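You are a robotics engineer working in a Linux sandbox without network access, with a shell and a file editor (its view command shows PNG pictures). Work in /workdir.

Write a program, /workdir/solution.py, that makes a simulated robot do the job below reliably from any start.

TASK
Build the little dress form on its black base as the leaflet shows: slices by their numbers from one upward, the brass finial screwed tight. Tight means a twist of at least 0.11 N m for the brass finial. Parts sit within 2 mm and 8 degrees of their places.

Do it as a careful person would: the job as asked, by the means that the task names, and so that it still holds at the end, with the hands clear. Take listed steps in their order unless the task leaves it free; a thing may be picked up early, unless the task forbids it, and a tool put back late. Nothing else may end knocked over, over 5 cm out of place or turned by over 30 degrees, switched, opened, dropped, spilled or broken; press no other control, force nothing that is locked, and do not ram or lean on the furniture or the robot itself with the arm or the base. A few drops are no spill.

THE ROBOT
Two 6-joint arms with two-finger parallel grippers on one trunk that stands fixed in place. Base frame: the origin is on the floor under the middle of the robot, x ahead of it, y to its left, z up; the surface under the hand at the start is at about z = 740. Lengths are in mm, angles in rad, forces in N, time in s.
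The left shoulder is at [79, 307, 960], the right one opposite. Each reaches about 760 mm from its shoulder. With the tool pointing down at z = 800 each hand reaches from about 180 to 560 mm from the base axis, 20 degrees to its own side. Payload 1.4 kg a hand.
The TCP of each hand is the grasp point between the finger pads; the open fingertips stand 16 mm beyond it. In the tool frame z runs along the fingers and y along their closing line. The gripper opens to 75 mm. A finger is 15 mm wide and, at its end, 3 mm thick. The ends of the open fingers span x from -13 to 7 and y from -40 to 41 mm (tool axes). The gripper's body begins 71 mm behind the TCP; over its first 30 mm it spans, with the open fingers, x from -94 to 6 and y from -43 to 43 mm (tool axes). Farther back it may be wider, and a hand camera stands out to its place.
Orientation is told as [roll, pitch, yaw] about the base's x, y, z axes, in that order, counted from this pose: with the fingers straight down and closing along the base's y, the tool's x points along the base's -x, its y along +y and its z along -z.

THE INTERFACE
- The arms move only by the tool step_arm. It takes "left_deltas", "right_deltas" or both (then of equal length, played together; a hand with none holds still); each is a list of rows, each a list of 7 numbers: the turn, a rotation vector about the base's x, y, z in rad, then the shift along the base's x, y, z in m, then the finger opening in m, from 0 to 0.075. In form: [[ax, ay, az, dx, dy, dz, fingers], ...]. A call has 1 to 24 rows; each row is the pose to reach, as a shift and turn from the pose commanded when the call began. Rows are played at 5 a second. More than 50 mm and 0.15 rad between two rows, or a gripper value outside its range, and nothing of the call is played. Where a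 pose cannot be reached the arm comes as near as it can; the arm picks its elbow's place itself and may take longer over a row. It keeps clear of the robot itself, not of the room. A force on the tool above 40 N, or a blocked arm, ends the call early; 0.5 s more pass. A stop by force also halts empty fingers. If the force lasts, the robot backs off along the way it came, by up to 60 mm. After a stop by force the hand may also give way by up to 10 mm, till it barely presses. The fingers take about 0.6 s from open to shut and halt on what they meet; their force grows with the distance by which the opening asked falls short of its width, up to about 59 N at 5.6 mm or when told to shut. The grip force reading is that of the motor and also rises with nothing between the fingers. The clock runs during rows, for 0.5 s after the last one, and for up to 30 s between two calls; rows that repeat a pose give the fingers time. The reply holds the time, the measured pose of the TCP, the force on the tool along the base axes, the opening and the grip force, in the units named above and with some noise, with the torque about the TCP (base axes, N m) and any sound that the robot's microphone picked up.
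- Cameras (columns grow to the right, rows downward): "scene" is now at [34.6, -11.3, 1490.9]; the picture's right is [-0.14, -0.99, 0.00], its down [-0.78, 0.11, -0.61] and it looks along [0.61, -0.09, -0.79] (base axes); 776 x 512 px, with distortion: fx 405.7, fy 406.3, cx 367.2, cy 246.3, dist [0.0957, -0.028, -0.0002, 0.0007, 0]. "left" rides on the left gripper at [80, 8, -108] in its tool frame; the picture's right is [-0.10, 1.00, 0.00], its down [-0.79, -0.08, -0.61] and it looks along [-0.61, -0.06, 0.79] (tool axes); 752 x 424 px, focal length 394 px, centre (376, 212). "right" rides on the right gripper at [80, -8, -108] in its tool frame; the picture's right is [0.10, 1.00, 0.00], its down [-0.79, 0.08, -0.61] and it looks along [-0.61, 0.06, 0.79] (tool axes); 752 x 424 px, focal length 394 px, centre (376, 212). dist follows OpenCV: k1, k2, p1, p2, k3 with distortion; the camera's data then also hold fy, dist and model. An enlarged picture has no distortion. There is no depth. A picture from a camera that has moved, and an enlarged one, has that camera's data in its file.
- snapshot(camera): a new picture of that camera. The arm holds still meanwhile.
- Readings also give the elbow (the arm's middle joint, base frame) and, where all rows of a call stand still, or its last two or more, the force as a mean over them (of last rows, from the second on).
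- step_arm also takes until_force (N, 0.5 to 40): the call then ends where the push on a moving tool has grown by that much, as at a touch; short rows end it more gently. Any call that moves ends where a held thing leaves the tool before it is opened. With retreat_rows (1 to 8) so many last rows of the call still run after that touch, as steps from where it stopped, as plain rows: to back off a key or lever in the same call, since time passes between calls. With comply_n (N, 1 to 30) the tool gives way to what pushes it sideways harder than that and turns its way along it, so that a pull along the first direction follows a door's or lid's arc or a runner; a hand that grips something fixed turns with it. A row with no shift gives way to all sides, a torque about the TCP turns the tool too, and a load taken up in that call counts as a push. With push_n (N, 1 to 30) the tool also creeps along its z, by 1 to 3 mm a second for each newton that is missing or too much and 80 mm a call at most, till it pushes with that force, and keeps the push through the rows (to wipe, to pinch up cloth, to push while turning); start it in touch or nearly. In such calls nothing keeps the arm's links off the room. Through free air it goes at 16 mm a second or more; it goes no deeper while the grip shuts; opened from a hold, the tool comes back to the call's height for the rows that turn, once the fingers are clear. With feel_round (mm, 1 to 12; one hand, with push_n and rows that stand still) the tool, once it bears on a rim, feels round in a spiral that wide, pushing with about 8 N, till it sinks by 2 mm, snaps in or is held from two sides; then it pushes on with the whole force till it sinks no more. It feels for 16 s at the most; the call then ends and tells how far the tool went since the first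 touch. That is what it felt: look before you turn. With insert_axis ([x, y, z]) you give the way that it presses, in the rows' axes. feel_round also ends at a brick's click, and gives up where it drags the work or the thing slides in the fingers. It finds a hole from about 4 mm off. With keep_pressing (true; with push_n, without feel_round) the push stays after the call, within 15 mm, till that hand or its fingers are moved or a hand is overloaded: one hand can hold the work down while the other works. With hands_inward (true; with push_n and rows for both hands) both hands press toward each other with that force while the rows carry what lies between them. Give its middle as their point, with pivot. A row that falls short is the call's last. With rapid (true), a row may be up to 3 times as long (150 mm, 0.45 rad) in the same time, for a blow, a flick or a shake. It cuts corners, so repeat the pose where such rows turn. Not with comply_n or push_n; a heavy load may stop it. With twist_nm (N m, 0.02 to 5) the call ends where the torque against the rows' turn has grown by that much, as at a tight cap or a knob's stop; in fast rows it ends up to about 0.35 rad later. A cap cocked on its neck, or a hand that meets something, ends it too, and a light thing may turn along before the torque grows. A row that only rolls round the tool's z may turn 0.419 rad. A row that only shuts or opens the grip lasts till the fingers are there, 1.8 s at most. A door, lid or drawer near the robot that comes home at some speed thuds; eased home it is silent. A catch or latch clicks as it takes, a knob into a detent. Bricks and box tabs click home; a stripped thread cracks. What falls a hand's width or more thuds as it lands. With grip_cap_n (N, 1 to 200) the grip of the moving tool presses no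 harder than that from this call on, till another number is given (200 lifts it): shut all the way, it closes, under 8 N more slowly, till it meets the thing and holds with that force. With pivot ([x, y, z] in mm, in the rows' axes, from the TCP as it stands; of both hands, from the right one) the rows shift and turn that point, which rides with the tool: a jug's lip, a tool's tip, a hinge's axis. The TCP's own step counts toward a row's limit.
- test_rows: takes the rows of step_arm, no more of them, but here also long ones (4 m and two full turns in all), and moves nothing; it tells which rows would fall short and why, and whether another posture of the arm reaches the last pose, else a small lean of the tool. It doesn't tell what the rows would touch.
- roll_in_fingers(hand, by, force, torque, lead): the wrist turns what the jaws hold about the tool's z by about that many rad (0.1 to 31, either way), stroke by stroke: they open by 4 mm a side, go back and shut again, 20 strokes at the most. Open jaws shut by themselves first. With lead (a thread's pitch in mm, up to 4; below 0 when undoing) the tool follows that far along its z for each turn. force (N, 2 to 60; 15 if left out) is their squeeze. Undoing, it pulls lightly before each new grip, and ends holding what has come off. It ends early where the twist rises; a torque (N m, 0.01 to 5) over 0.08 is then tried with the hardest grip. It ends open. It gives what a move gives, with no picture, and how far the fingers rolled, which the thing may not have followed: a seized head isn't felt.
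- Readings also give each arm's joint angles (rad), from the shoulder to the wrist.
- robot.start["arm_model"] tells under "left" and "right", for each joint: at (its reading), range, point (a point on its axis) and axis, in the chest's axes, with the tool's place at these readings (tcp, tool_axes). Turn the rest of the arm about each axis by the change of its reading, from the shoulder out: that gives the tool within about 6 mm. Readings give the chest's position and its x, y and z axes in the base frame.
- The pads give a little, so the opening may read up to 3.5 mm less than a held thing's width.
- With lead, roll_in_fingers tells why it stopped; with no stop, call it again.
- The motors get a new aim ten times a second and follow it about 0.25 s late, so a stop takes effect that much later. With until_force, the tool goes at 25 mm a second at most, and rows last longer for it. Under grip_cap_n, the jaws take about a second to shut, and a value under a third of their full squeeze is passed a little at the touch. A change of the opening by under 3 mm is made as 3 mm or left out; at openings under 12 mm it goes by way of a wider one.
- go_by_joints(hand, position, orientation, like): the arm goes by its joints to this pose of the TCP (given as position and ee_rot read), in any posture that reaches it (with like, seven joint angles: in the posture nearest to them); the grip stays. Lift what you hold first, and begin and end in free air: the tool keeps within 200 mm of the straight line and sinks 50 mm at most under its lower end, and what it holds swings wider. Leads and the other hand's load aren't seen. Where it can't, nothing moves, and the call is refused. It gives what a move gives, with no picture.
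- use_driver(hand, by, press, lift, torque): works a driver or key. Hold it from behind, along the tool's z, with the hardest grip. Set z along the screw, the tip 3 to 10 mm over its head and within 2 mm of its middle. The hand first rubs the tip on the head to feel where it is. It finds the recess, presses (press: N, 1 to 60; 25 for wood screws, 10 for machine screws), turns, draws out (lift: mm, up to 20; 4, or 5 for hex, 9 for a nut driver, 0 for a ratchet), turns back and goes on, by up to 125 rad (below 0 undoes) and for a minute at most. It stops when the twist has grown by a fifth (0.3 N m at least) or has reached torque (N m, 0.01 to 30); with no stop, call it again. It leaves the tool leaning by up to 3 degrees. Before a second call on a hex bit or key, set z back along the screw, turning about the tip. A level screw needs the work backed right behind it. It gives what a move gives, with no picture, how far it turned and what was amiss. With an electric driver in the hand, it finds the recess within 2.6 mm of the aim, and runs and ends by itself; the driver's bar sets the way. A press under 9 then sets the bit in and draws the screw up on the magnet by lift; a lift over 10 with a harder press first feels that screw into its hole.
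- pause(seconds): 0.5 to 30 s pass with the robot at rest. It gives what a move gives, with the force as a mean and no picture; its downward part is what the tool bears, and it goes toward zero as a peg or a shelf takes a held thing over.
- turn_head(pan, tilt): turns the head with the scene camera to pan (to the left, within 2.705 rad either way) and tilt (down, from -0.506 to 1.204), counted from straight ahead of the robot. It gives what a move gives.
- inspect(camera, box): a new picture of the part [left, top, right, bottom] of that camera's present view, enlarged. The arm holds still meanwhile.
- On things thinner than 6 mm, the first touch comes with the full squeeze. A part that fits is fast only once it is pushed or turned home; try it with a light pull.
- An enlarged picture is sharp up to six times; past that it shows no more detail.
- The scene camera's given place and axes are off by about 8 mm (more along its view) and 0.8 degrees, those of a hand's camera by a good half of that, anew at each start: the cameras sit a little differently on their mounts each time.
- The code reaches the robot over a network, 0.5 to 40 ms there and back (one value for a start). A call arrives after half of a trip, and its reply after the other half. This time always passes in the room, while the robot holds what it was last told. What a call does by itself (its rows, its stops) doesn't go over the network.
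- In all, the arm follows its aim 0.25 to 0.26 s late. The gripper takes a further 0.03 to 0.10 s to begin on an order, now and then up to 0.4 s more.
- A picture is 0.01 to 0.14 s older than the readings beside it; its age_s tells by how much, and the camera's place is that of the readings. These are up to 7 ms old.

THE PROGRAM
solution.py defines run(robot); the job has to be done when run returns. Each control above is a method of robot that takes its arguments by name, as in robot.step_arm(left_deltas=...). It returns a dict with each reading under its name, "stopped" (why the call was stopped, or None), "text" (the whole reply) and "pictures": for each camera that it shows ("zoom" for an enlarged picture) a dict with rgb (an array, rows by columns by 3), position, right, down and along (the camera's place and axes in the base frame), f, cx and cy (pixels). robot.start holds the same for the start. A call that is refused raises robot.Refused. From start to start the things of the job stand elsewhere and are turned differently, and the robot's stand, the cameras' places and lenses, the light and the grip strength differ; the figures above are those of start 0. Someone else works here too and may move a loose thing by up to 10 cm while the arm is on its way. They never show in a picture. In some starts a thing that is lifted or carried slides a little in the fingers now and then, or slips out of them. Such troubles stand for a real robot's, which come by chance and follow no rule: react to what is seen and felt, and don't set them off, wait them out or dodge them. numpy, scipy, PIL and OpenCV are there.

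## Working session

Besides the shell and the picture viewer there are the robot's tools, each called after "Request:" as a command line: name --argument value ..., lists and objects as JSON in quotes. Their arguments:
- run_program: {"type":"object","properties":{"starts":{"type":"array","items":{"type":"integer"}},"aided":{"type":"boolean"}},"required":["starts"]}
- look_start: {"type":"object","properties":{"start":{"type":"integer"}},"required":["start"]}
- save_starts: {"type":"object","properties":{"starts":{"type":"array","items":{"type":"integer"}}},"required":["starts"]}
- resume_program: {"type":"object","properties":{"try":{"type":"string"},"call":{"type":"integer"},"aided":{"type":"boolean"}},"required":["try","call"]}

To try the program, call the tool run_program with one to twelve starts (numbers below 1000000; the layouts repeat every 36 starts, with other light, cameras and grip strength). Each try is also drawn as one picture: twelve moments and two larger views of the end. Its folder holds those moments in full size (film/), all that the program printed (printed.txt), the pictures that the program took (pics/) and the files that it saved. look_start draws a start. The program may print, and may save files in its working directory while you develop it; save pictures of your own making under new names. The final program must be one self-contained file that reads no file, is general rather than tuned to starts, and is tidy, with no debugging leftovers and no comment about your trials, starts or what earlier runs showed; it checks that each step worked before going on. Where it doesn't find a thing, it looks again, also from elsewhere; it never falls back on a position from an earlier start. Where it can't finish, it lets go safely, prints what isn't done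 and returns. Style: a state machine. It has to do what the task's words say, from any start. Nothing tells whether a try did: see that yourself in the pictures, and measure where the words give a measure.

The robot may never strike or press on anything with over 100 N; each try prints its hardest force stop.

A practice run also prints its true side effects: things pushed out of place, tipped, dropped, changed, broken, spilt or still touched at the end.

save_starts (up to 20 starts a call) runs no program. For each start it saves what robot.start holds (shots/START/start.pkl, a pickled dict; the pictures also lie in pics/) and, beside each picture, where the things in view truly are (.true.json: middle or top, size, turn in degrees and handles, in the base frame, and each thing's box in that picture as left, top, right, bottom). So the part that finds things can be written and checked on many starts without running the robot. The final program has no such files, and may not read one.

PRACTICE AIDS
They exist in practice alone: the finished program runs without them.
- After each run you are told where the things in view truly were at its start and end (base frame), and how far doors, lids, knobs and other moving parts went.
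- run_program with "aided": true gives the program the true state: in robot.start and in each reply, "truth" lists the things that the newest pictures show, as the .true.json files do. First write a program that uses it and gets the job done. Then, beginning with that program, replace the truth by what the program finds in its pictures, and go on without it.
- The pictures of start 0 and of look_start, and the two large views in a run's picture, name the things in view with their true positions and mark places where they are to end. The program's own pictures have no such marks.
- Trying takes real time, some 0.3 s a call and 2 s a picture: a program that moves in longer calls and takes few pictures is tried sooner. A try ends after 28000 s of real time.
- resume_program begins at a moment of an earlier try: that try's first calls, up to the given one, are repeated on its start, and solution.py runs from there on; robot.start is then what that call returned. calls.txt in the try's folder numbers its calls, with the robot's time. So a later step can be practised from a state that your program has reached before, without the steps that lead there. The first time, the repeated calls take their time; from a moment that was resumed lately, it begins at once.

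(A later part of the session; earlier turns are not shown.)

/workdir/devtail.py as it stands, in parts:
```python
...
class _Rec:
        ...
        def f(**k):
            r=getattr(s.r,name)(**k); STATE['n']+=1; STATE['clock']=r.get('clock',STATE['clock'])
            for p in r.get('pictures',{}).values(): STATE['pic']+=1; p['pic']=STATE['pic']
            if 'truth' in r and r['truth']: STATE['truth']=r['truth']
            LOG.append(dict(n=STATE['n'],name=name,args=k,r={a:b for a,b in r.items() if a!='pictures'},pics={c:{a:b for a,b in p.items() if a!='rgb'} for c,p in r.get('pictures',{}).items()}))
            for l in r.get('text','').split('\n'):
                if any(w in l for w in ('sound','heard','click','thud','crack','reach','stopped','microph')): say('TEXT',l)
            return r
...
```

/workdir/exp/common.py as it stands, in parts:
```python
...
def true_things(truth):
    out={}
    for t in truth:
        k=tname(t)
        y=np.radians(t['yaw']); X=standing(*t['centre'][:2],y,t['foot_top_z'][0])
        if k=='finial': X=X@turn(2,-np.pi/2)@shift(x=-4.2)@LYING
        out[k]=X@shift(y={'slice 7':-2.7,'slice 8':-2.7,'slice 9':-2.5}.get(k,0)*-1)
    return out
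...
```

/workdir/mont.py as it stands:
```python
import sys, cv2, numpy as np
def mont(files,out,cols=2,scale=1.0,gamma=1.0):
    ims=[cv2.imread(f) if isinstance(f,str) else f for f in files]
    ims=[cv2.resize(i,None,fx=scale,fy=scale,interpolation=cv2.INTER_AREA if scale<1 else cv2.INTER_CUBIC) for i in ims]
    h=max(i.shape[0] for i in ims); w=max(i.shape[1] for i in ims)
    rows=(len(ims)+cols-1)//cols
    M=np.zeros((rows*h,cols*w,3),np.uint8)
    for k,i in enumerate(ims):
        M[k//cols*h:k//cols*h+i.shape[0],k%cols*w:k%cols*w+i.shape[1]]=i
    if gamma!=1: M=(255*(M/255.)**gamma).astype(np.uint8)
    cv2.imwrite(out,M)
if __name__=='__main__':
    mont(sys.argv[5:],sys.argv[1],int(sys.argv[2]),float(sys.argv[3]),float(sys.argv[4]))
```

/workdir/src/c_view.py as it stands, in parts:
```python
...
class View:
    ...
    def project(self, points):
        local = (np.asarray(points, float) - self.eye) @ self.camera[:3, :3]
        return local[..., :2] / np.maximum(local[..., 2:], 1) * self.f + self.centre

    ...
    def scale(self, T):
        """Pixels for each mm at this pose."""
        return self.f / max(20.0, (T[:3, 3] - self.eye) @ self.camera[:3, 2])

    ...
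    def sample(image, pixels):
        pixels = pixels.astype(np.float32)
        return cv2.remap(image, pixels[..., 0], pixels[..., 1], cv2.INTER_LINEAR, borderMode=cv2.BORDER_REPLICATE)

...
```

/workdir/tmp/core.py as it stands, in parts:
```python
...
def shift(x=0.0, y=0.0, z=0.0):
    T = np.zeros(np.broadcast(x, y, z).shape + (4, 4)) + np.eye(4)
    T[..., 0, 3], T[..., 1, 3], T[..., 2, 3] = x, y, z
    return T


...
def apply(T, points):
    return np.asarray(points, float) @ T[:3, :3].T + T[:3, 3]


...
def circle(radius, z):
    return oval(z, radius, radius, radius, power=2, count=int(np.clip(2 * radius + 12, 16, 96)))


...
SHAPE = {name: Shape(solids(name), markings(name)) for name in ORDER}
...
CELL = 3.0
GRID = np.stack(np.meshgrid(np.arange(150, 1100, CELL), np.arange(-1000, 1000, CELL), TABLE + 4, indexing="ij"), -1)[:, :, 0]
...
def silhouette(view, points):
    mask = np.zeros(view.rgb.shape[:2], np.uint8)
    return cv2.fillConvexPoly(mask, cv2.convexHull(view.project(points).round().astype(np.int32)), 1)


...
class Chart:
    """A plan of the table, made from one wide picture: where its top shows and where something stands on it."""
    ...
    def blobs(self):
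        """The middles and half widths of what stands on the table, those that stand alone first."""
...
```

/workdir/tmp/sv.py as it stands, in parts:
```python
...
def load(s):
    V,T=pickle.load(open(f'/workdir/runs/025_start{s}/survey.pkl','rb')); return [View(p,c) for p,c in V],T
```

```bash
cd /workdir; cat src/g_survey.py; cat tmp/sv.py tmp/t3.py
```

```text
# ---------------------------------------------------------------- surveying the table with the scene camera

CELL = 3.0
GRID = np.stack(np.meshgrid(np.arange(150, 1100, CELL), np.arange(-1000, 1000, CELL), TABLE + 4, indexing="ij"), -1)[:, :, 0]
ALL_ROUND = turn(2, np.radians(np.arange(0, 360, 15)))
RECOGNISED = 0.42  # the least score with which a part is taken for found
NUMERALS = (  # as printed on the slices: a bit for each square mm, a word for each row
    "070 0f0 3f0 770 670 070 070 070 070 070 070 070 070 070 7ff 7ff",
    "020 1fc 3fe 70e 70e 00e 00e 01c 078 0f0 1e0 3c0 380 780 7fe 7fe",
    "060 3fc 3fe 70e 20e 00e 01c 0f8 0fc 01e 00e 60e 70e 7fe 3fc 1f8",
    "010 03c 07c 07c 0dc 0dc 19c 39c 31c 61c e1f fff fff 01c 01c 01c",
    "3fc 3fe 3fc 300 700 700 7fc 7fe 78e 00f 007 007 70e 79e 3fc 0f0",
    "000 000 000 3e0 660 600 c00 fe0 e60 e30 630 666 3e6 000 000 000",
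    "7fe 7ff 7fe 00e 00c 01c 038 038 070 070 0e0 0e0 0e0 1c0 1c0 1c0",
    "0f0 3fc 39e 70e 70e 70e 39c 1f8 3fc 70e 70e 706 70e 78e 3fc 0f0",
    "000 000 000 3c0 660 e60 c30 670 7f0 330 060 666 7c6 000 000 000")


def legibility(view, name, T):
    """How well the top of a slice at pose T shows its number on both sides of the peg."""
    ink = np.float32([[int(bit) for bit in f"{int(row, 16):012b}"] for row in NUMERALS[SLICES.index(name)].split()])
    x, y = np.meshgrid(np.arange(-28.5, 29), np.arange(9.5, -10, -1))
    face = view.sample(view.tones, view.project(apply(T, np.stack([x, y, 0 * x + HEIGHT[name]], -1)))).mean(2)
    match = cv2.matchTemplate(-face, cv2.GaussianBlur(np.pad(ink, 1), (0, 0), 0.5), cv2.TM_CCOEFF_NORMED)
    return max(0.0, match[:, :3].max() + match[:, -3:].max()) / 2


def greenness(view):
    rgb = cv2.GaussianBlur(view.rgb.astype(np.float32), (0, 0), view.f / 1500 + 0.3) + 4
    return np.log(rgb[..., 1] / rgb[..., 0])


def silhouette(view, points):
    mask = np.zeros(view.rgb.shape[:2], np.uint8)
    return cv2.fillConvexPoly(mask, cv2.convexHull(view.project(points).round().astype(np.int32)), 1)


def resting(name):
    """A part's pose on the table when it is not turned."""
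    return shift(z=TABLE) @ (LYING if name == "finial" else np.eye(4))


def laid_flat(name, T, eye):
    """The resting pose that looks most like T from the eye."""
    flat = turn(2, heading(T @ inv(resting(name)))) @ resting(name)
    middle, wanted = apply(T, SHAPE[name].middle), apply(flat, SHAPE[name].middle)
    return shift(*eye + (middle - eye) * (wanted[2] - eye[2]) / (middle[2] - eye[2]) - wanted) @ flat


def recognise(view, point, width, names):
    """For each part that might make a blob of this half width, its score and its pose."""
    green = greenness(view)
    thing = green < np.percentile(green, 80) - 0.13
    found = {}
    for name in names:
        shape, rest = SHAPE[name], resting(name)
        if not width - 12 < np.ptp(shape.points[:, 1]) / 2 < 2 * width + 6:
            continue
        prior = laid_flat(name, shift(*point - apply(rest, shape.middle)) @ rest, view.eye)
        turns = inv(rest) @ ALL_ROUND[:1 if name in ("neck", "disc") else None] @ rest
        fit = view.find(shape, prior, weights([0.015, 0.015, 0.15], [8, 8, 6]), 8 + shape.radius / 3, turns)
        options = [(1.0, fit)]
        if name in KEYED:
            back = shift(*apply(fit.pose, shape.middle * [2, 2, 0]) - fit.pose[:3, 3]) @ fit.pose @ turn(2, np.pi)
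            fits = fit, view.find(shape, back, weights([0.015, 0.015, 0.05], 5), 4)
            options = [(0.4 + 0.7 * legibility(view, name, fit.pose) if name in SLICES else 1.0, fit) for fit in fits]
        share, fit = max(options, key=lambda option: option[0] * option[1].quality)
        inside = silhouette(view, apply(fit.pose, shape.points))
        around = cv2.distanceTransform(1 - inside, cv2.DIST_L2, 3) < 5 * view.scale(fit.pose)
        overlap = (thing & (inside > 0)).sum() / max(1, (thing & around | (inside > 0)).sum())
        found[name] = share * np.sqrt(fit.quality) * overlap ** 2, fit.pose
    return found


class Chart:
    """A plan of the table, made from one wide picture: where its top shows and where something stands on it."""

    def __init__(self, view):
        self.pixels = view.project(GRID)
        green = np.where(view.inside(self.pixels, 1), view.sample(greenness(view), self.pixels), -1)
        usual = np.percentile(green[norm(GRID[..., :2] - [520, 0]) < 260], 75)
        nearby = ndimage.maximum_filter(ndimage.uniform_filter(green, 7), 45)
        labels = ndimage.label(ndimage.binary_opening(green > np.clip(nearby, usual - 0.1, usual) - 0.12))[0]
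        areas = np.bincount(labels[labels > 0], minlength=1)
        self.bare = (areas > areas.max() / 8)[labels]
        top = self.bare.astype(np.uint8)
        self.top = cv2.fillConvexPoly(top, cv2.convexHull(cv2.findNonZero(top)), 1) > 0 if top.any() else self.bare

    def blobs(self):
        """The middles and half widths of what stands on the table, those that stand alone first."""
        things = ndimage.binary_opening(self.top & ~self.bare, iterations=2)
        depth = ndimage.gaussian_filter(ndimage.distance_transform_edt(things) * CELL, 1.0)
        labels = ndimage.label(things)[0]
        areas = np.bincount(labels.ravel()) * CELL ** 2
        reach = np.min([norm(GRID - shoulder(hand)) for hand in SIDE], 0)
        peaks = np.argwhere((depth == ndimage.maximum_filter(depth, 9)) & (depth > 4) & (depth < 75) & (reach < 800))
        return [(GRID[i, j], depth[i, j])
                for i, j in sorted(peaks, key=lambda at: (areas[labels[tuple(at)]] > 16000, -depth[tuple(at)]))]


class Head:
    """The scene camera."""

    def __init__(self, robot):
        self.robot, self.lens, self.fix = robot, robot.start["pictures"]["scene"], np.eye(4)

    @property
    def camera(self):
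        return camera_pose(self.lens) @ self.fix

    def aim(self, pan, tilt):
        self.robot.turn_head(pan=pan, tilt=tilt)
        self.lens = self.robot.snapshot(camera="scene")["pictures"]["scene"]

    def look(self, point=(500, 0, TABLE), radius=2000.0):
        box = zoom_box(self.lens, self.camera, point, radius)
        return View(self.robot.inspect(camera="scene", box=box)["pictures"]["zoom"], self.camera)

    def search(self, names, wanted, covers):
        """Look at the blobs that covers (sets of points) leave unexplained till the wanted parts are found."""
        wide, views, found = self.look(), [], {}
        known = sum(silhouette(wide, points) for points in covers) + np.zeros(wide.rgb.shape[:2])
        for point, width in Chart(wide).blobs()[:45]:
            if all(name in found and found[name][0] > 0.6 for name in wanted):
                break
            if known[tuple(wide.project(point)[::-1].round().astype(int).clip(0, wide.size[::-1] - 1))]:
                continue
            view = next((view for view in views
                         if view.inside(view.project(point), (1.5 * width + 18) * view.scale(shift(*point)))), None)
            if view is None:
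                view = self.look(point, 70)
                views.append(view)
            scores = recognise(view, point, width, names)
            name = max(scores, key=lambda name: scores[name][0], default=None)
            if name and scores[name][0] > max(RECOGNISED, found.get(name, [0])[0]):
                found[name] = scores[name] + (view,)
                known += silhouette(wide, apply(scores[name][1], SHAPE[name].points))
        if len(found) > 8:
            self.level(found)
        return {name: laid_flat(name, self.camera @ inv(view.camera) @ T, self.camera[:3, 3])
                for name, (_, T, view) in found.items()}

    def level(self, found):
        """Correct the camera's height and lean so that the parts come out standing flat on the table."""
        rows, vague = [0, 1, 5], weights(0.05, 30)
        total, pull = weights(0.014, 10)[np.ix_(rows, rows)], np.zeros(3)
        for name, (_, T, view) in found.items():
            fit = view.fit(SHAPE[name], T, T, vague, (0.8, 0.5, 0.35, 0.35))
            T = self.camera @ inv(view.camera) @ fit.pose
            x, y = T[:2, 3] - self.camera[:2, 3]
            flat = shift(*T[:2, 3]) @ turn(2, heading(T @ inv(resting(name)))) @ resting(name)
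            flat[:2, 3] = T[:2, 3]
            rate = np.array([[1, 0, 0], [0, 1, 0], [y, -x, 1]])
            trust = inv(inv(fit.information / 4 + vague)[np.ix_(rows, rows)] + np.diag([0.005, 0.005, 2.0]) ** 2)
            total, pull = total + rate.T @ trust @ rate, pull + rate.T @ trust @ gap(flat, T)[rows]
        change = np.zeros(6)
        change[rows] = np.linalg.solve(total, pull)
        self.fix = inv(camera_pose(self.lens)) @ nudge(self.camera, change)


import sys,pickle; sys.path[:0]=['/workdir/tmp','/workdir']
from core import *
from mont import mont
np.set_printoptions(precision=2,suppress=True,linewidth=200)
exec(open('/workdir/exp/common.py').read().split('def tr(')[0])
def load(s):
    V,T=pickle.load(open(f'/workdir/runs/025_start{s}/survey.pkl','rb')); return [View(p,c) for p,c in V],T
from sv import *
import core,time
class H(Head):
    def __init__(s,V): s.V=V; s.fix=np.eye(4); c=V[0].camera; s.lens=dict(right=c[:3,0],down=c[:3,1],along=c[:3,2],position=c[:3,3])
    def look(s,point=None,radius=0):
        if point is None: return s.V[0]
        return max(s.V[1:],key=lambda v:np.minimum(v.project(point),v.size-v.project(point)).min())
R=[]; _r=core.recognise
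def rec(v,p,w,n):
    r=_r(v,p,w,n); R.append(sorted([(a,k) for k,(a,_) in r.items()])[::-1][:2]); return r
core.recognise=rec
for s in map(int,sys.argv[1:]):
    V,T=load(s); X=true_things(T.values()); h=H(V); t=time.time(); R.clear(); F=h.search(ORDER,ORDER,[])
    K=[k for k in X if k in F]; A=np.array([F[k][:2,3] for k in K]); B=np.array([X[k][:2,3] for k in K])
    a,b=A-A.mean(0),B-B.mean(0); th=np.arctan2((a[:,0]*b[:,1]-a[:,1]*b[:,0]).sum(),(a*b).sum()); e=a@turn(2,th)[:2,:2].T-b
    yaw={k:np.degrees(wrap(heading(F[k]@inv(resting(k)))+th-heading(X[k]@inv(resting(k))))) for k in K if k not in('neck','disc')}
    print(s,'miss',[k for k in ORDER if k not in F],'t%.0f'%(time.time()-t),'off',(A-B).mean(0).round(),'rot %.1f'%np.degrees(th),'res %.1f max %.1f'%(np.sqrt((e**2).mean()),norm(e).max()),'scale %.3f'%(norm(a).sum()/norm(b).sum()),'yaw',{k:round(v) for k,v in yaw.items() if abs(v)>3},'base',F['base'][:2,3].round(),np.degrees(heading(F['base'])+th).round() if 'base' in F else '')
    print('   ',' '.join('%s%s:%.0f/%.0f'%(r[0][1][0],r[0][1][-1],100*r[0][0],100*r[-1][0]*(len(r)>1)) for r in R if r))
```

```bash
cd /workdir; cat exp/common.py exp/scr.py exp/e1.py exp/e5.py exp/e10.py devtail.py build.py
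```

```text
_SL={(87,56):1,(87,57):2,(86,57):3,(81,54):4,(67,44):5,(70,45):6,(76,53):7,(79,55):8,(87,52):9}
_NM={'bun foot':'foot','turned stem':'stem','hem plate':'hem','shoulder piece':'shoulder','form neck':'neck','neck disc':'disc','brass finial':'finial','form base':'base'}
def tname(t): return 'slice %d'%_SL.get((int(t['size'][0]),int(t['size'][1])),0) if t['name']=='form slice' else _NM.get(t['name'])
def true_things(truth):
    out={}
    for t in truth:
        k=tname(t)
        y=np.radians(t['yaw']); X=standing(*t['centre'][:2],y,t['foot_top_z'][0])
        if k=='finial': X=X@turn(2,-np.pi/2)@shift(x=-4.2)@LYING
        out[k]=X@shift(y={'slice 7':-2.7,'slice 8':-2.7,'slice 9':-2.5}.get(k,0)*-1)
    return out
def tr(name): return [(t['centre'],t['yaw'],t.get('tilt')) for t in STATE['truth'] or [] if tname(t)==name]
SPREAD=inv(weights([.006,.006,.03],[1.5,1.5,.8]))
def sight(arm,shape,X,tag=''):
    f=arm.sight(shape,X,SPREAD); d=gap(f.pose,X)
    say('sight',arm.hand,tag,'q %.2f'%f.quality,np.degrees(d[:3]),d[3:])
    if f.quality<FOUND and tag in ORDER: raise Trouble('moved')
    return f.pose if f.quality>FOUND else X
def near(arm,name,X):
    v=arm.look(apply(X,SHAPE[name].middle),SHAPE[name].radius+3); f=v.find(SHAPE[name],X,weights([.008,.008,.02],1.5),5); d=gap(f.pose,X)
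    say('near',name,'q %.2f'%f.quality,np.degrees(d[:3]),d[3:]); return f.pose
def oth(arm): return next(a for a in ARMS if a is not arm)
def travel(room,arm,T): arm.follow(room.route(arm,arm.solve(T),oth(arm)))
def pick(room,arm,name,grip):
    arm.opening=grip.opening; X=room.loose[name]; G=grip.pose
    travel(room,arm,X@G@shift(z=-BACK_OFF)); Y=sight(arm,SHAPE[name],X,name)
    arm.glide(Y@G@shift(z=-28)); Y=sight(arm,SHAPE[name],X,name)
    arm.glide(shift(z=1)@Y@G,8,exact=True); Y=near(arm,name,Y); n=STATE['n']; say('settle',arm.settle(Y@G,1.2,tries=4),gap(Y@G,arm.pose)[3:],STATE['n']-n)
    H=inv(arm.pose)@Y; arm.jaws(0); say('width',arm.width); del room.loose[name]
    arm.glide(shift(z=35)@arm.pose); arm.load=name,H
    arm.follow_load(arm.look(apply(arm.held,SHAPE[name].middle),SHAPE[name].radius),True)
    d=gap(inv(H)@arm.load[1],np.eye(4)); say('inhand q %.2f'%FITS[-1]['q'],np.degrees(d[:3]),d[3:])
def put(room,arm,S):
    name,H=arm.load
    travel(room,arm,shift(z=35)@S@inv(H)); arm.glide(shift(z=6)@S@inv(H)); arm.glide(shift(z=-2)@S@inv(H),3,True,False); X=arm.held; say('put',gap(X,S))
    arm.jaws(arm.width+20); arm.load=None; arm.glide(shift(z=4)@arm.pose@shift(z=-30)); near(arm,name,X); arm.glide(arm.pose@shift(z=-45)); room.loose[name]=shift(*(X-S)[:2,3],0)@S
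def meas(g):
    n=len(FITS); e=g.measure(); F=FITS[n:]; f1,f2,f3=F[-3:]
    say(' m',*['%.0f'%(100*f['q']) for f in F],'r',*np.degrees(e[:3]).round(1),'t',*e[3:].round(1),'dv',*((g.arm.held-f1['pose'])[:3,3]-(f3['pose']-f2['pose'])[:3,3]).round(1)); return e
SC=np.array([18,18,15,1,1,.35])
def align(g,z,tol=.75,n=5):
    for i in range(n):
        e=np.array([0,0,0,0,0,z])-meas(g)
        if norm(e*SC)<tol+.08*i: break
        g.arm.settle(g.goal@shift(z=z),tol*.85,g.arm.load[1],SC,5)
def approach(room,arm,B):
    name,H=arm.load; k=ORDER.index(name); peg=PEG_HEIGHT[ORDER[k-1]]; S=stack(k); S.name='stack%d'%k; w=oth(arm)
    T=B@shift(z=peg+28)@inv(H); travel(room,arm,shift(*(-20*unit(T[:3,2]*[1,1,0])))@T)
    q=room.watch_post(w,arm,B@inv(H))
    if norm(q-w.q)>0: say('post',w.model(q)[:3,3]); w.follow(room.route(w,q,arm),True)
    side=sight(w,S,room.seat(name),'stack')
    arm.follow_load(arm.look(arm.held[:3,3],SHAPE[name].radius+8),True); L=sight(arm,S,room.seat(name),'stack')
    g=Gauge(arm,w,S,L,side,inv(room.seat(name))@B); arm.glide(g.goal@shift(z=peg+3.5)@inv(arm.load[1]),10,True); return g,peg
def place(room,arm,B):
    name=arm.load[0]; g,peg=approach(room,arm,B)
    for attempt in range(5):
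        align(g,peg+2.5); e=g.error
        arm.glide(shift(*(np.array([0,0,peg-5])-e[3:]))@arm.pose,3,True,False); e=meas(g)
        if e[5]<peg-2: break
        say('STUCK'); arm.glide(shift(z=peg+3-e[5])@arm.pose,3,True)
    else: raise Trouble('stuck')
    arm.glide(shift(z=-1-e[5])@arm.pose,3,True,False); meas(g)
    arm.jaws(arm.width+14); arm.load=None
    arm.glide(shift(z=6)@arm.pose@shift(z=-30)); room.built+=1; S=stack(room.built); S.name='stack%d'%room.built
    sight(arm,S,room.seat(ORDER[room.built]),'placed'); say('TRUE',tr(name))
def socket(room,a):
    w=oth(a); travel(room,w,shift(300,-300*SIDE[w.hand],980)@tool(.9*SIDE[w.hand],1.1)); a.follow(room.route(a,room.showing(a,w),w),True); v=w.look(a.held[:3,3],32)
    f=v.find(SOCKET,a.held,weights(.03,4),14,np.radians(np.arange(0,360,10))); d=heading(inv(a.held)@f.pose); say('socket q %.2f'%f.quality,np.degrees(d)); a.load='neck',a.load[1]@turn(2,d)
def make_room(room,a,Ts):
    w=oth(a); Q=a.solve(np.array([T@shift(z=-b) for T in Ts for b in (0,BACK_OFF)]))
    if room.clearance(w,w.q,np.array([[0,0,0,0.]]),w.opening,other=arm_balls(a,Q,75))[0]<40: park(room,w)
def relook(room,a,name): a.glide(shift(z=20)@a.pose@shift(z=-60)); a.look(); room.loose[name]=true_things(STATE['truth'])[name]; say('moved to',room.loose[name][:3,3])
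def fetch(room,arms,name):
    while True:
        m=room.plan(name,arms); a=m.arm
        say('=====',name,a.hand,np.degrees(heading(m.grip.pose@DOWN)).round(),np.degrees(lean(m.grip.pose@DOWN)).round(),m.final,'%.1f'%m.cost)
        make_room(room,a,[T@m.grip.pose for T in (room.loose[name],m.goal)])
        try: pick(room,a,name,m.grip)
        except Trouble as e:
            if str(e)!='moved': raise
            relook(room,a,name); continue
        if name=='neck': socket(room,a)
        if name=='neck' or m.final: m=room.plan(name,arms,a)
        if m.final: return m
        put(room,a,m.goal)
def do(room,arms,name): m=fetch(room,arms,name); place(room,m.arm,m.goal)
def dump(room,arms,tag): _pk.dump(([{k:v for k,v in a.__dict__.items() if k in ('mount','errors','doubt','command','opening','load','grit')} for a in arms],room.__dict__),open(f'st_{tag}.pkl','wb')); say('DUMP',tag)
ARMS=[]
def restore(robot,f,s=0):
    import pickle
    A,r=pickle.load(open(f,'rb')); rd=dict(robot.start); p=pickle.load(open(f'/workdir/shots/{s}/start.pkl','rb')); robot.start['pictures']=p['pictures']
    rd.update(robot.pause(seconds=.5)); arms=[Arm(robot,h,rd) for h in SIDE]; room=Room(); room.__dict__.update(r); ARMS[:]=arms
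    for a,d in zip(arms,A): a.__dict__.update(d)
    return room,arms
def park(room,a): travel(room,a,shift(260,-470*SIDE[a.hand],960)@tool(-.6*SIDE[a.hand],.1))
def setup(robot,b):
    rd=dict(robot.start); arms=[Arm(robot,h,rd) for h in SIDE]; room=Room(); room.base=standing(*b,-np.pi/2); ARMS[:]=arms
    for c in [robot.start['truth']]: room.loose.update(true_things(c))
    room.loose.pop('base',0); room.loose.pop(None,0)
    room.fixtures=np.array([[b[0]+260,b[1]+y,10,990] for y in range(-140,200,20)],float)
    room.spots=np.array([[b[0]+x,b[1]+y] for x in range(-120,200,30) for y in range(-400,480,30)],float)
    return room,arms
def tt(tag):
    T={tname(t):t for t in STATE['truth']}
    say('T',tag,*['%s %s y%d t%s|'%(k[0]+k[-1],np.array(T[k]['centre'],int)%100,T[k]['yaw'],T[k].get('tilt')) for k in ('finial','neck','slice 9','slice 4') if k in T])
PITCH=np.radians(55)
def hold(X,yaw): return shift(*X[:3,3])@pinch((0,0,8.5),yaw,PITCH,5.0)
def swing(a,X,y0,y1,step,drop=np.zeros(3),exact=False,free=True):
    n=int(abs(y1-y0)/step)+1
    a.follow(a.solve(np.array([shift(*drop*k/n)@hold(X,y0+(y1-y0)*k/n) for k in range(1,n+1)])),exact,free)
def gauge(room,a,S,rise,X):
    v=a.look(X[:3,3],36); v.covers.append((SHAPE['finial'],shift(z=rise)@X))
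    f=v.find(S,X,weights([.01,.01,.05],2.5),7); v.covers[-1]=(S,f.pose)
    g=v.find(SHAPE['finial'],f.pose@shift(z=rise),weights(.01,[.3,.3,2]),3); d=gap(f.pose,X)
    say('gauge q %.2f %.2f'%(f.quality,g.quality),d[3:].round(1),'rise %.2f'%(g.pose-f.pose)[2,3])
    return f.pose,(g.pose-f.pose)[2,3]
def steady(room,w):
    S=stack(16); S.name='stack16'; S9=stack(14); S9.name='stack14'; X=room.seat('neck'); up=SEAT['neck']-SEAT['slice 9']
    G=shift(z=12-up)@tool(0,np.radians(86))@shift(z=-4); w.opening=75.
    travel(room,w,X@G@shift(z=-90)); Y=sight(w,S9,X,'steady'); w.glide(Y@G@shift(z=-35)); Y=sight(w,S9,X,'steady')
    w.glide(Y@G,8,exact=True); v=w.look(apply(Y,S9.middle),60); f=v.find(S9,Y,weights([.008,.008,.02],1.5),5); say('in q %.2f'%f.quality,gap(f.pose,Y)); Y=f.pose
    say('settle',w.settle(Y@G,.8,tries=4),gap(w.pose,Y@G)[3:]); p=w.pose
    w.opening=0; w.call('step_arm',**{w.hand+'_deltas':w.rows([w.command]*4)},grip_cap_n=25); say('left width',w.width,gap(w.pose,p)[3:]); w.look(apply(Y,S9.middle),90); tt('steadied')
def offsets(tag=''):
    T={tname(t):t for t in STATE['truth']}; out=[]
    for k in ORDER[1:]:
        if k not in T: continue
        t=T[k]; P=SHAPE[k].points; m=(P.min(0)+P.max(0))/2; y=np.radians(t['yaw']); c=np.array(t['centre'][:2])-(turn(2,y)[:2,:2]@m[:2])-STATE['base']
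        out.append('%s%s:%.0f,%.0f,%d'%(k[0],k[-1],*c,t['yaw']+90))
    say('O',tag,*out)
def stroke(a,X,y0,y1,step,drop,twist):
    n=int(abs(y1-y0)/step)+1; path=a.solve(np.array([shift(*drop*k/n)@hold(X,y0+(y1-y0)*k/n) for k in range(1,n+1)]))
    out=[]; pl=a.play; a.play=lambda c,hold=0: out.extend(c); a.follow(path); del a.play
    r=a.call('step_arm',right_deltas=a.rows(out),twist_nm=twist); a.command=a.q if r['stopped'] else out[-1]
    say('stroke',r['stopped'],'yaw %.0f'%np.degrees(heading(a.pose@DOWN)),'F',r['right_wrist_force'],r['right_torque'],r['right_gripper_force'])
    return r['stopped']
def grip(a,n): a.opening=0; a.call('step_arm',right_deltas=a.rows([a.command]*2),grip_cap_n=n)
def rock(a,P,angles,step=.1):
    T=a.pose; path=[]; y=0
    for z in np.radians(angles):
        n=int(abs(z-y)/step)+1; path+=list(np.linspace(y,z,n+1)[1:])+[z]; y=z
    a.follow(a.solve(np.array([P@turn(2,z)@inv(P)@T for z in path])),True,False)
exec(open('/workdir/exp/common.py').read())
def run(robot):
    room,arms=setup(robot,(495,-140)); R,L=arms
    for a in arms:
        a.jump(joints(a.hand,shift(330,-330*SIDE[a.hand],900)@tool(0,.4))); m=a.mount; say(a.find_fingers(),gap(a.mount,m)[3:])
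    say(list(room.loose))
    for name in ORDER[1:14]: do(room,arms,name); dump(room,arms,name.replace(' ',''))
exec(open('/workdir/exp/common.py').read())
def tt(tag):
    T={tname(t):t for t in STATE['truth']}
    say('TRUE',tag,*['%s %s y%d t%s|'%(k[:3]+k[-1],np.array(T[k]['centre'],int),T[k]['yaw'],T[k].get('tilt')) for k in ('finial','disc','neck','slice 9','slice 4','foot') if k in T])
PITCH=np.radians(55)
def hold(X,yaw): return shift(*X[:3,3])@pinch((0,0,8.5),yaw,PITCH,5.0)
def swing(a,X,y0,y1,step,drop=0,exact=False,free=True):
    n=int(abs(y1-y0)/step)+1
    a.follow(a.solve(np.array([shift(z=-drop*k/n)@hold(X,y0+(y1-y0)*k/n) for k in range(1,n+1)])),exact,free)
def gauge(room,a,S,rise):
    X=room.seat('finial'); J=a.sensitivity(X); sp=SPREAD+J@a.doubt@J.T
    v=a.look(X[:3,3],36); v.covers.append((SHAPE['finial'],shift(z=rise)@X))
    f=v.find(S,X,inv(sp),7); v.covers[-1]=(S,f.pose)
    g=v.find(SHAPE['finial'],f.pose@shift(z=rise),weights(.01,[.3,.3,2]),3); d=gap(f.pose,X)
    say('gauge q %.2f %.2f'%(f.quality,g.quality),d[3:],'rise',(g.pose-f.pose)[:3,3])
    if f.quality>FOUND: f.pose=a.learn(f,X,sp)
    return f.pose,(g.pose-f.pose)[2,3]
def run(robot):
    room,arms=restore(robot,'/workdir/runs/018_start0/st_disc.pkl'); R,L=arms
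    m=fetch(room,arms,'finial'); a=m.arm
    PEG_HEIGHT['disc']+=2.5; g,peg=approach(room,a,m.goal); align(g,peg+2.,.7); PEG_HEIGHT['disc']-=2.5; peg-=2.5; tt('over')
    e=g.error; a.glide(shift(*(np.array([0,0,peg-3])-e[3:]))@a.pose,2,True,False); meas(g); tt('down')
    P=shift(*a.held[:3,3]); T=a.pose
    a.follow(a.solve(np.array([shift(z=-k*.03)@P@turn(2,-k*.08)@inv(P)@T for k in range(1,13)])),True,False); meas(g); tt('turned')
    a.jaws(a.width+20); a.load=None; a.glide(a.pose@shift(z=-12)); S=stack(16); S.name='stack16'
    X,rise=gauge(room,a,S,6.5); tt('free'); dump(room,arms,'caught')
    hi,lo=np.radians([75,-35]); a.glide(hold(X,lo),exact=True); X,rise=gauge(room,a,S,rise)
    swing(a,X,lo,(lo+hi)/2,.12,exact=True); X,rise=gauge(room,a,S,rise); y=(lo+hi)/2
    for i in range(5):
        swing(a,X,y,hi,.12,exact=True); X,rise=gauge(room,a,S,rise); G=shift(z=rise)@X; a.settle(hold(G,hi),1.2,tries=2); say('off',gap(a.pose,hold(G,hi))[3:])
        a.jaws(0); say('width',a.width); swing(a,G,hi,lo,.08,1.0); say('F',a.readings['right_wrist_force'],a.readings['right_torque']); a.look(X[:3,3],60); tt('held')
        a.jaws(42); y=lo; X,rise=gauge(room,a,S,rise); tt('stroke %d'%i)
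    dump(room,arms,'five')
exec(open('/workdir/exp/common.py').read())
def run(robot):
    rd=dict(robot.start); arms=[Arm(robot,h,rd) for h in SIDE]; head=Head(robot); T={}
    for a in arms: a.jump(joints(a.hand,shift(200,-520*SIDE[a.hand],980)@tool(-.9*SIDE[a.hand],.1)))
    head.aim(-.1,.98); wide=head.look(); c=Chart(wide); V=[]
    for p,r,area in c.blobs():
        if area>16000 or any(v.inside(v.project(p),(r*1.6+14)*v.scale(shift(*p))) for v in V): continue
        V.append(head.look(p,60)); T.update({tname(t) or t['name']:t for t in STATE['truth']})
    say(len(V),sorted(T))
    _pk.dump(([(dict(rgb=v.rgb,f=v.f,cx=v.centre[0]+.5,cy=v.centre[1]+.5),v.camera) for v in [wide]+V],T),open('survey.pkl','wb'))

# ---- dev tail
import pickle as _pk, time as _tm, traceback as _tb
np.set_printoptions(precision=2,suppress=True,linewidth=200)
LOG=[]; FITS=[]; STATE=dict(n=0,pic=0,clock=0.,truth=None)
class _Rec:
    def __init__(s,r): s.r=r; s.start=r.start; s.Refused=r.Refused
    def __getattr__(s,name):
        def f(**k):
            r=getattr(s.r,name)(**k); STATE['n']+=1; STATE['clock']=r.get('clock',STATE['clock'])
            for p in r.get('pictures',{}).values(): STATE['pic']+=1; p['pic']=STATE['pic']
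            if 'truth' in r and r['truth']: STATE['truth']=r['truth']
            LOG.append(dict(n=STATE['n'],name=name,args=k,r={a:b for a,b in r.items() if a!='pictures'},pics={c:{a:b for a,b in p.items() if a!='rgb'} for c,p in r.get('pictures',{}).items()}))
            for l in r.get('text','').split('\n'):
                if any(w in l for w in ('sound','heard','click','thud','crack','reach','stopped','microph')): say('TEXT',l)
            return r
        return f
_out=open('dev.txt','w')
def say(*a): print('%d|%d|%.0f'%(STATE['n'],STATE['pic'],STATE['clock']),*a,file=_out,flush=True)
_vi=View.__init__
def _init(s,picture,*a,**k): _vi(s,picture,*a,**k); s.pic=picture.get('pic',0)
View.__init__=_init
def _name(shape): return next((k for k,v in SHAPE.items() if v is shape),getattr(shape,'name','fingers'))
def _wrap(fn):
    def g(s,shape,*a,**k):
        STATE['depth']=STATE.get('depth',0)+1
        try: r=fn(s,shape,*a,**k)
        finally: STATE['depth']-=1
        if not STATE['depth']: FITS.append(dict(pic=s.pic,name=_name(shape),pose=r.pose,q=r.quality,info=r.information,length=r.length,camera=s.camera,f=s.f,c=s.centre,px=s.outline(shape,r.pose)[1].astype(np.float32),covers=[(_name(c),T) for c,T in s.covers],width=STATE.get('width'),args=a))
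        return r
    return g
View.fit=_wrap(View.fit); View.find=_wrap(View.find)
_fg=fingers
def fingers(w): STATE['width']=w; return _fg(w)
_run=run
def run(robot):
    t=_tm.time()
    try: _run(_Rec(robot))
    except Exception: say(_tb.format_exc()); print('CRASH',_tb.format_exc()[-700:])
    finally: _pk.dump((LOG,FITS),open('log.pkl','wb')); say('real',round(_tm.time()-t),'cpu',round(_tm.process_time()))
import sys,glob
# usage: build.py [experiment.py]  -> solution.py (with dev logging), build.py final -> clean
src=''.join(open(f).read() for f in sorted(glob.glob('/workdir/src/*.py')))
open('/workdir/tmp/core.py','w').write(src)
a=sys.argv[1] if len(sys.argv)>1 else ''
if a=='final': open('/workdir/solution.py','w').write(src.rstrip()+'\n')
elif a!='core': open('/workdir/solution.py','w').write(src+(open(a).read() if a else '')+open('/workdir/devtail.py').read())
```

```bash
cd /workdir/tmp; cat ../mont.py; cat > t5.py <<'E'
from sv import *
ims=[]
for s in range(12):
    V,T=load(s); X=true_things(T.values())
    if 'finial' not in X: print(s,'no'); continue
    p=apply(X['finial'],SHAPE['finial'].middle)
    v=max(V[1:],key=lambda v:np.minimum(v.project(p),v.size-v.project(p)).min())
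    c=v.project(p).round().astype(int); r=int(32*v.scale(shift(*p)))
    im=np.pad(v.rgb,((r,r),(r,r),(0,0)))[c[1]:c[1]+2*r,c[0]:c[0]+2*r]
    im=cv2.resize(im,(200,200)); f=cv2.GaussianBlur(im.astype(np.float32),(0,0),1)+4
    a=np.log(f[...,1]/f[...,0]); b=np.log(f[...,1]/f[...,2])
    g=lambda a:np.repeat(np.clip(128+200*(a-np.median(a)),0,255).astype(np.uint8)[...,None],3,2)
    ims.append(np.vstack([im,g(a),g(b)]))
cv2.imwrite('m1.png',np.vstack([np.hstack(ims[:6]),np.hstack(ims[6:12])])[...,::-1] if len(ims)==12 else np.hstack(ims)[...,::-1])
E
python3 t5.py
```

```text
import sys, cv2, numpy as np
def mont(files,out,cols=2,scale=1.0,gamma=1.0):
    ims=[cv2.imread(f) if isinstance(f,str) else f for f in files]
    ims=[cv2.resize(i,None,fx=scale,fy=scale,interpolation=cv2.INTER_AREA if scale<1 else cv2.INTER_CUBIC) for i in ims]
    h=max(i.shape[0] for i in ims); w=max(i.shape[1] for i in ims)
    rows=(len(ims)+cols-1)//cols
    M=np.zeros((rows*h,cols*w,3),np.uint8)
    for k,i in enumerate(ims):
        M[k//cols*h:k//cols*h+i.shape[0],k%cols*w:k%cols*w+i.shape[1]]=i
    if gamma!=1: M=(255*(M/255.)**gamma).astype(np.uint8)
    cv2.imwrite(out,M)
if __name__=='__main__':
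    mont(sys.argv[5:],sys.argv[1],int(sys.argv[2]),float(sys.argv[3]),float(sys.argv[4]))
```

View /workdir/tmp/m1.png

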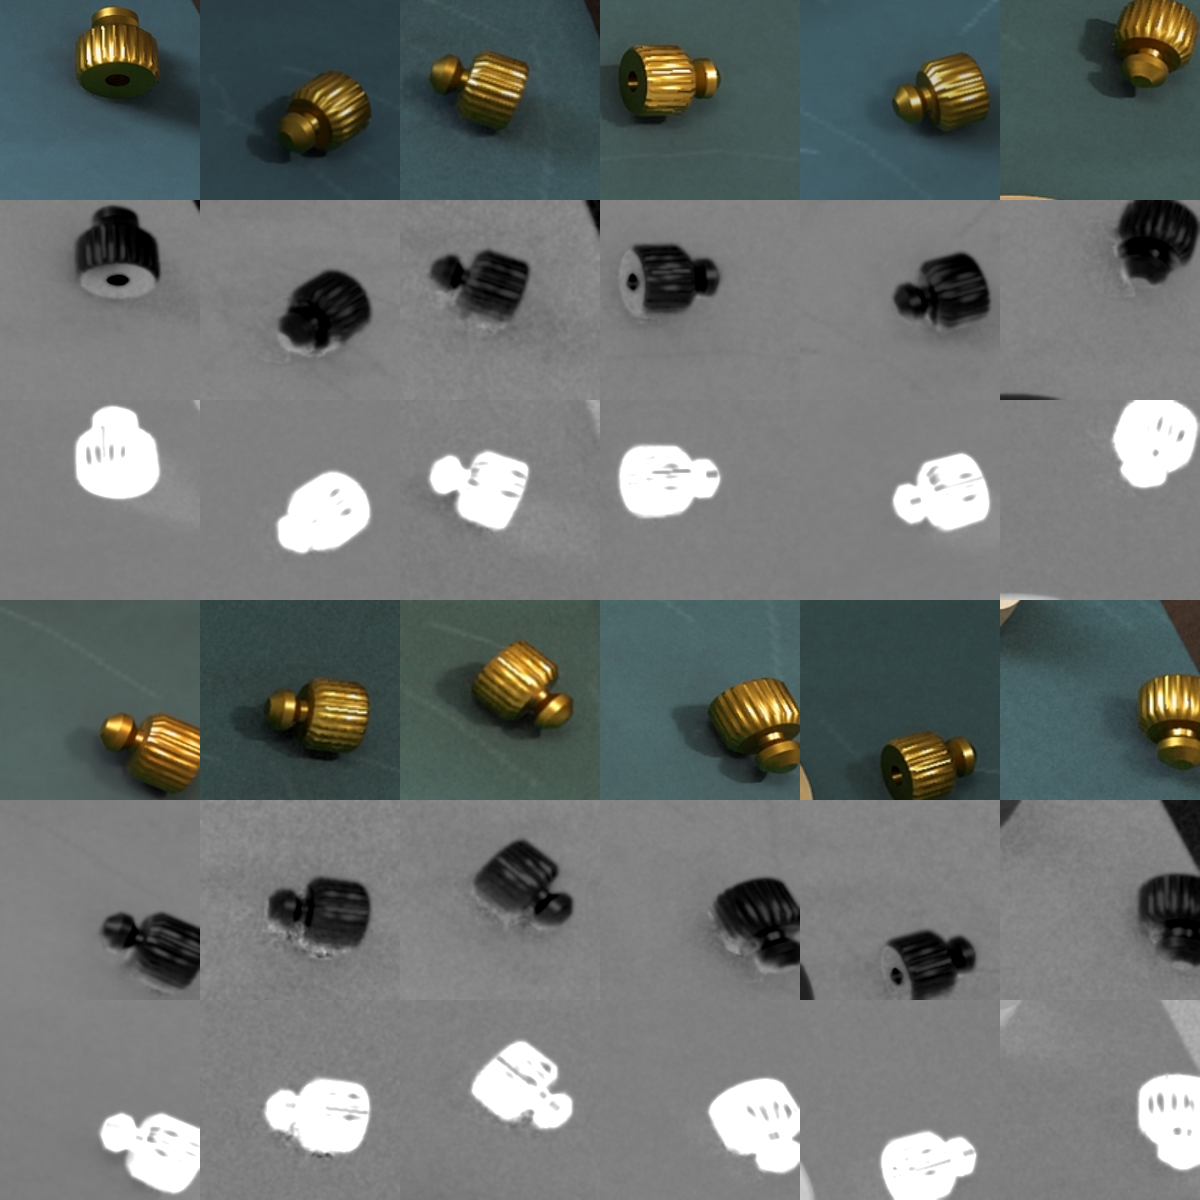

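```bash
cd /workdir/tmp; cat > t6.py <<'E'
from sv import *
ims=[]
for s in (8,2):
    V,T=load(s); X=true_things(T.values()); v=V[0]; c=Chart(v)
    plan=v.sample(v.rgb,c.pixels).copy(); m=plan.copy(); m[c.top&~c.bare]=(255,0,0); m[~c.top]//=3
    for p,r in c.blobs():
        i,j=((p[:2]-GRID[0,0,:2])/CELL).astype(int); cv2.circle(m,(int(j),int(i)),int(r/CELL),(255,255,255),1)
    ims.append(np.hstack([plan[::-1,::-1],m[::-1,::-1]]))
    print(s,len(V),sorted(k for k in X if k))
cv2.imwrite('m1.png',np.vstack(ims)[...,::-1])
for s in range(12):
    V,T=load(s); X=true_things(T.values()); out=[]
    for k in ('finial','disc','neck','foot','stem','hem','slice 3','slice 4','base'):
        if k not in X: continue
        p=apply(X[k],SHAPE[k].middle); v=max(V[1:],key=lambda v:np.minimum(v.project(p),v.size-v.project(p)).min())
        f=cv2.GaussianBlur(v.rgb.astype(np.float32),(0,0),1)+4; b=np.log(f[...,1]/f[...,2]); m=silhouette(v,apply(X[k],SHAPE[k].points))>0
        out.append('%s %.2f %.2f'%(k[:3],*np.percentile(b[m],[60,97])))
    print(s,*out)
E
python3 t6.py
```

```text
8 17 ['disc', 'finial', 'foot', 'hem', 'neck', 'shoulder', 'slice 1', 'slice 2', 'slice 3', 'slice 4', 'slice 5', 'slice 6', 'slice 7', 'slice 8', 'slice 9', 'stem']
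2 13 ['disc', 'finial', 'foot', 'hem', 'neck', 'shoulder', 'slice 1', 'slice 2', 'slice 3', 'slice 4', 'slice 5', 'slice 6', 'slice 7', 'slice 8', 'slice 9', 'stem']
0 fin -0.09 1.08 dis 0.12 0.23 nec 0.10 0.18 foo 0.09 1.23 ste 0.09 1.29 hem 0.12 0.91 sli 0.21 0.33 sli 0.18 0.34
1 fin 0.84 1.67 dis 0.03 0.10 nec 0.11 1.04 foo 0.03 1.30 ste 0.08 1.07 hem 0.16 1.02 sli 0.27 0.33 sli 0.03 0.26
2 fin 0.82 1.40 dis -0.02 0.22 nec 0.13 0.23 foo 0.10 1.09 ste 0.14 1.02 hem 0.09 0.72 sli 0.25 0.36 sli 0.22 0.34
3 fin 0.55 1.62 dis 0.13 0.22 nec 0.18 0.96 foo 0.24 1.36 ste 0.19 1.17 hem 0.26 1.08 sli 0.38 0.44 sli 0.23 0.42
4 fin 0.49 1.38 dis 0.03 0.15 nec 0.09 0.17 foo 0.11 1.63 ste 0.08 1.05 hem 0.13 0.91 sli 0.24 0.35 sli 0.21 0.29
5 fin 0.04 1.15 dis -0.02 0.24 nec 0.04 0.23 foo 0.14 1.40 ste 0.11 0.26 hem 0.21 1.09 sli 0.26 0.46 sli 0.21 0.39
6 fin 0.05 1.29 dis -0.01 0.25 nec 0.12 0.28 foo 0.18 1.46 ste 0.15 1.18 hem 0.20 1.11 sli 0.35 0.46 sli 0.21 0.46
7 fin 0.96 1.47 dis 0.22 0.32 nec 0.22 1.06 foo 0.12 0.92 ste 0.23 1.28 hem 0.27 1.10 sli 0.41 0.46 sli 0.37 0.43
8 fin 0.81 1.39 dis 0.09 0.27 nec 0.12 0.38 foo 0.09 0.80 ste 0.14 1.36 hem 0.12 0.78 sli 0.25 0.40 sli 0.15 0.40
9 fin -0.00 1.31 dis 0.07 0.19 nec -0.00 0.21 foo 0.10 0.83 ste 0.10 1.03 hem 0.23 1.09 sli 0.29 0.40 sli 0.32 0.39
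10 fin 0.01 0.02 dis -0.05 0.17 nec 0.01 0.24 foo 0.08 1.39 ste 0.04 1.20 hem 0.23 1.16 sli 0.30 0.40 sli 0.14 0.41
11 fin -0.02 0.01 dis -0.00 0.23 nec -0.01 0.15 foo 0.13 1.07 ste 0.02 1.05 hem 0.17 1.08 sli 0.28 0.36 sli 0.17 0.35
```

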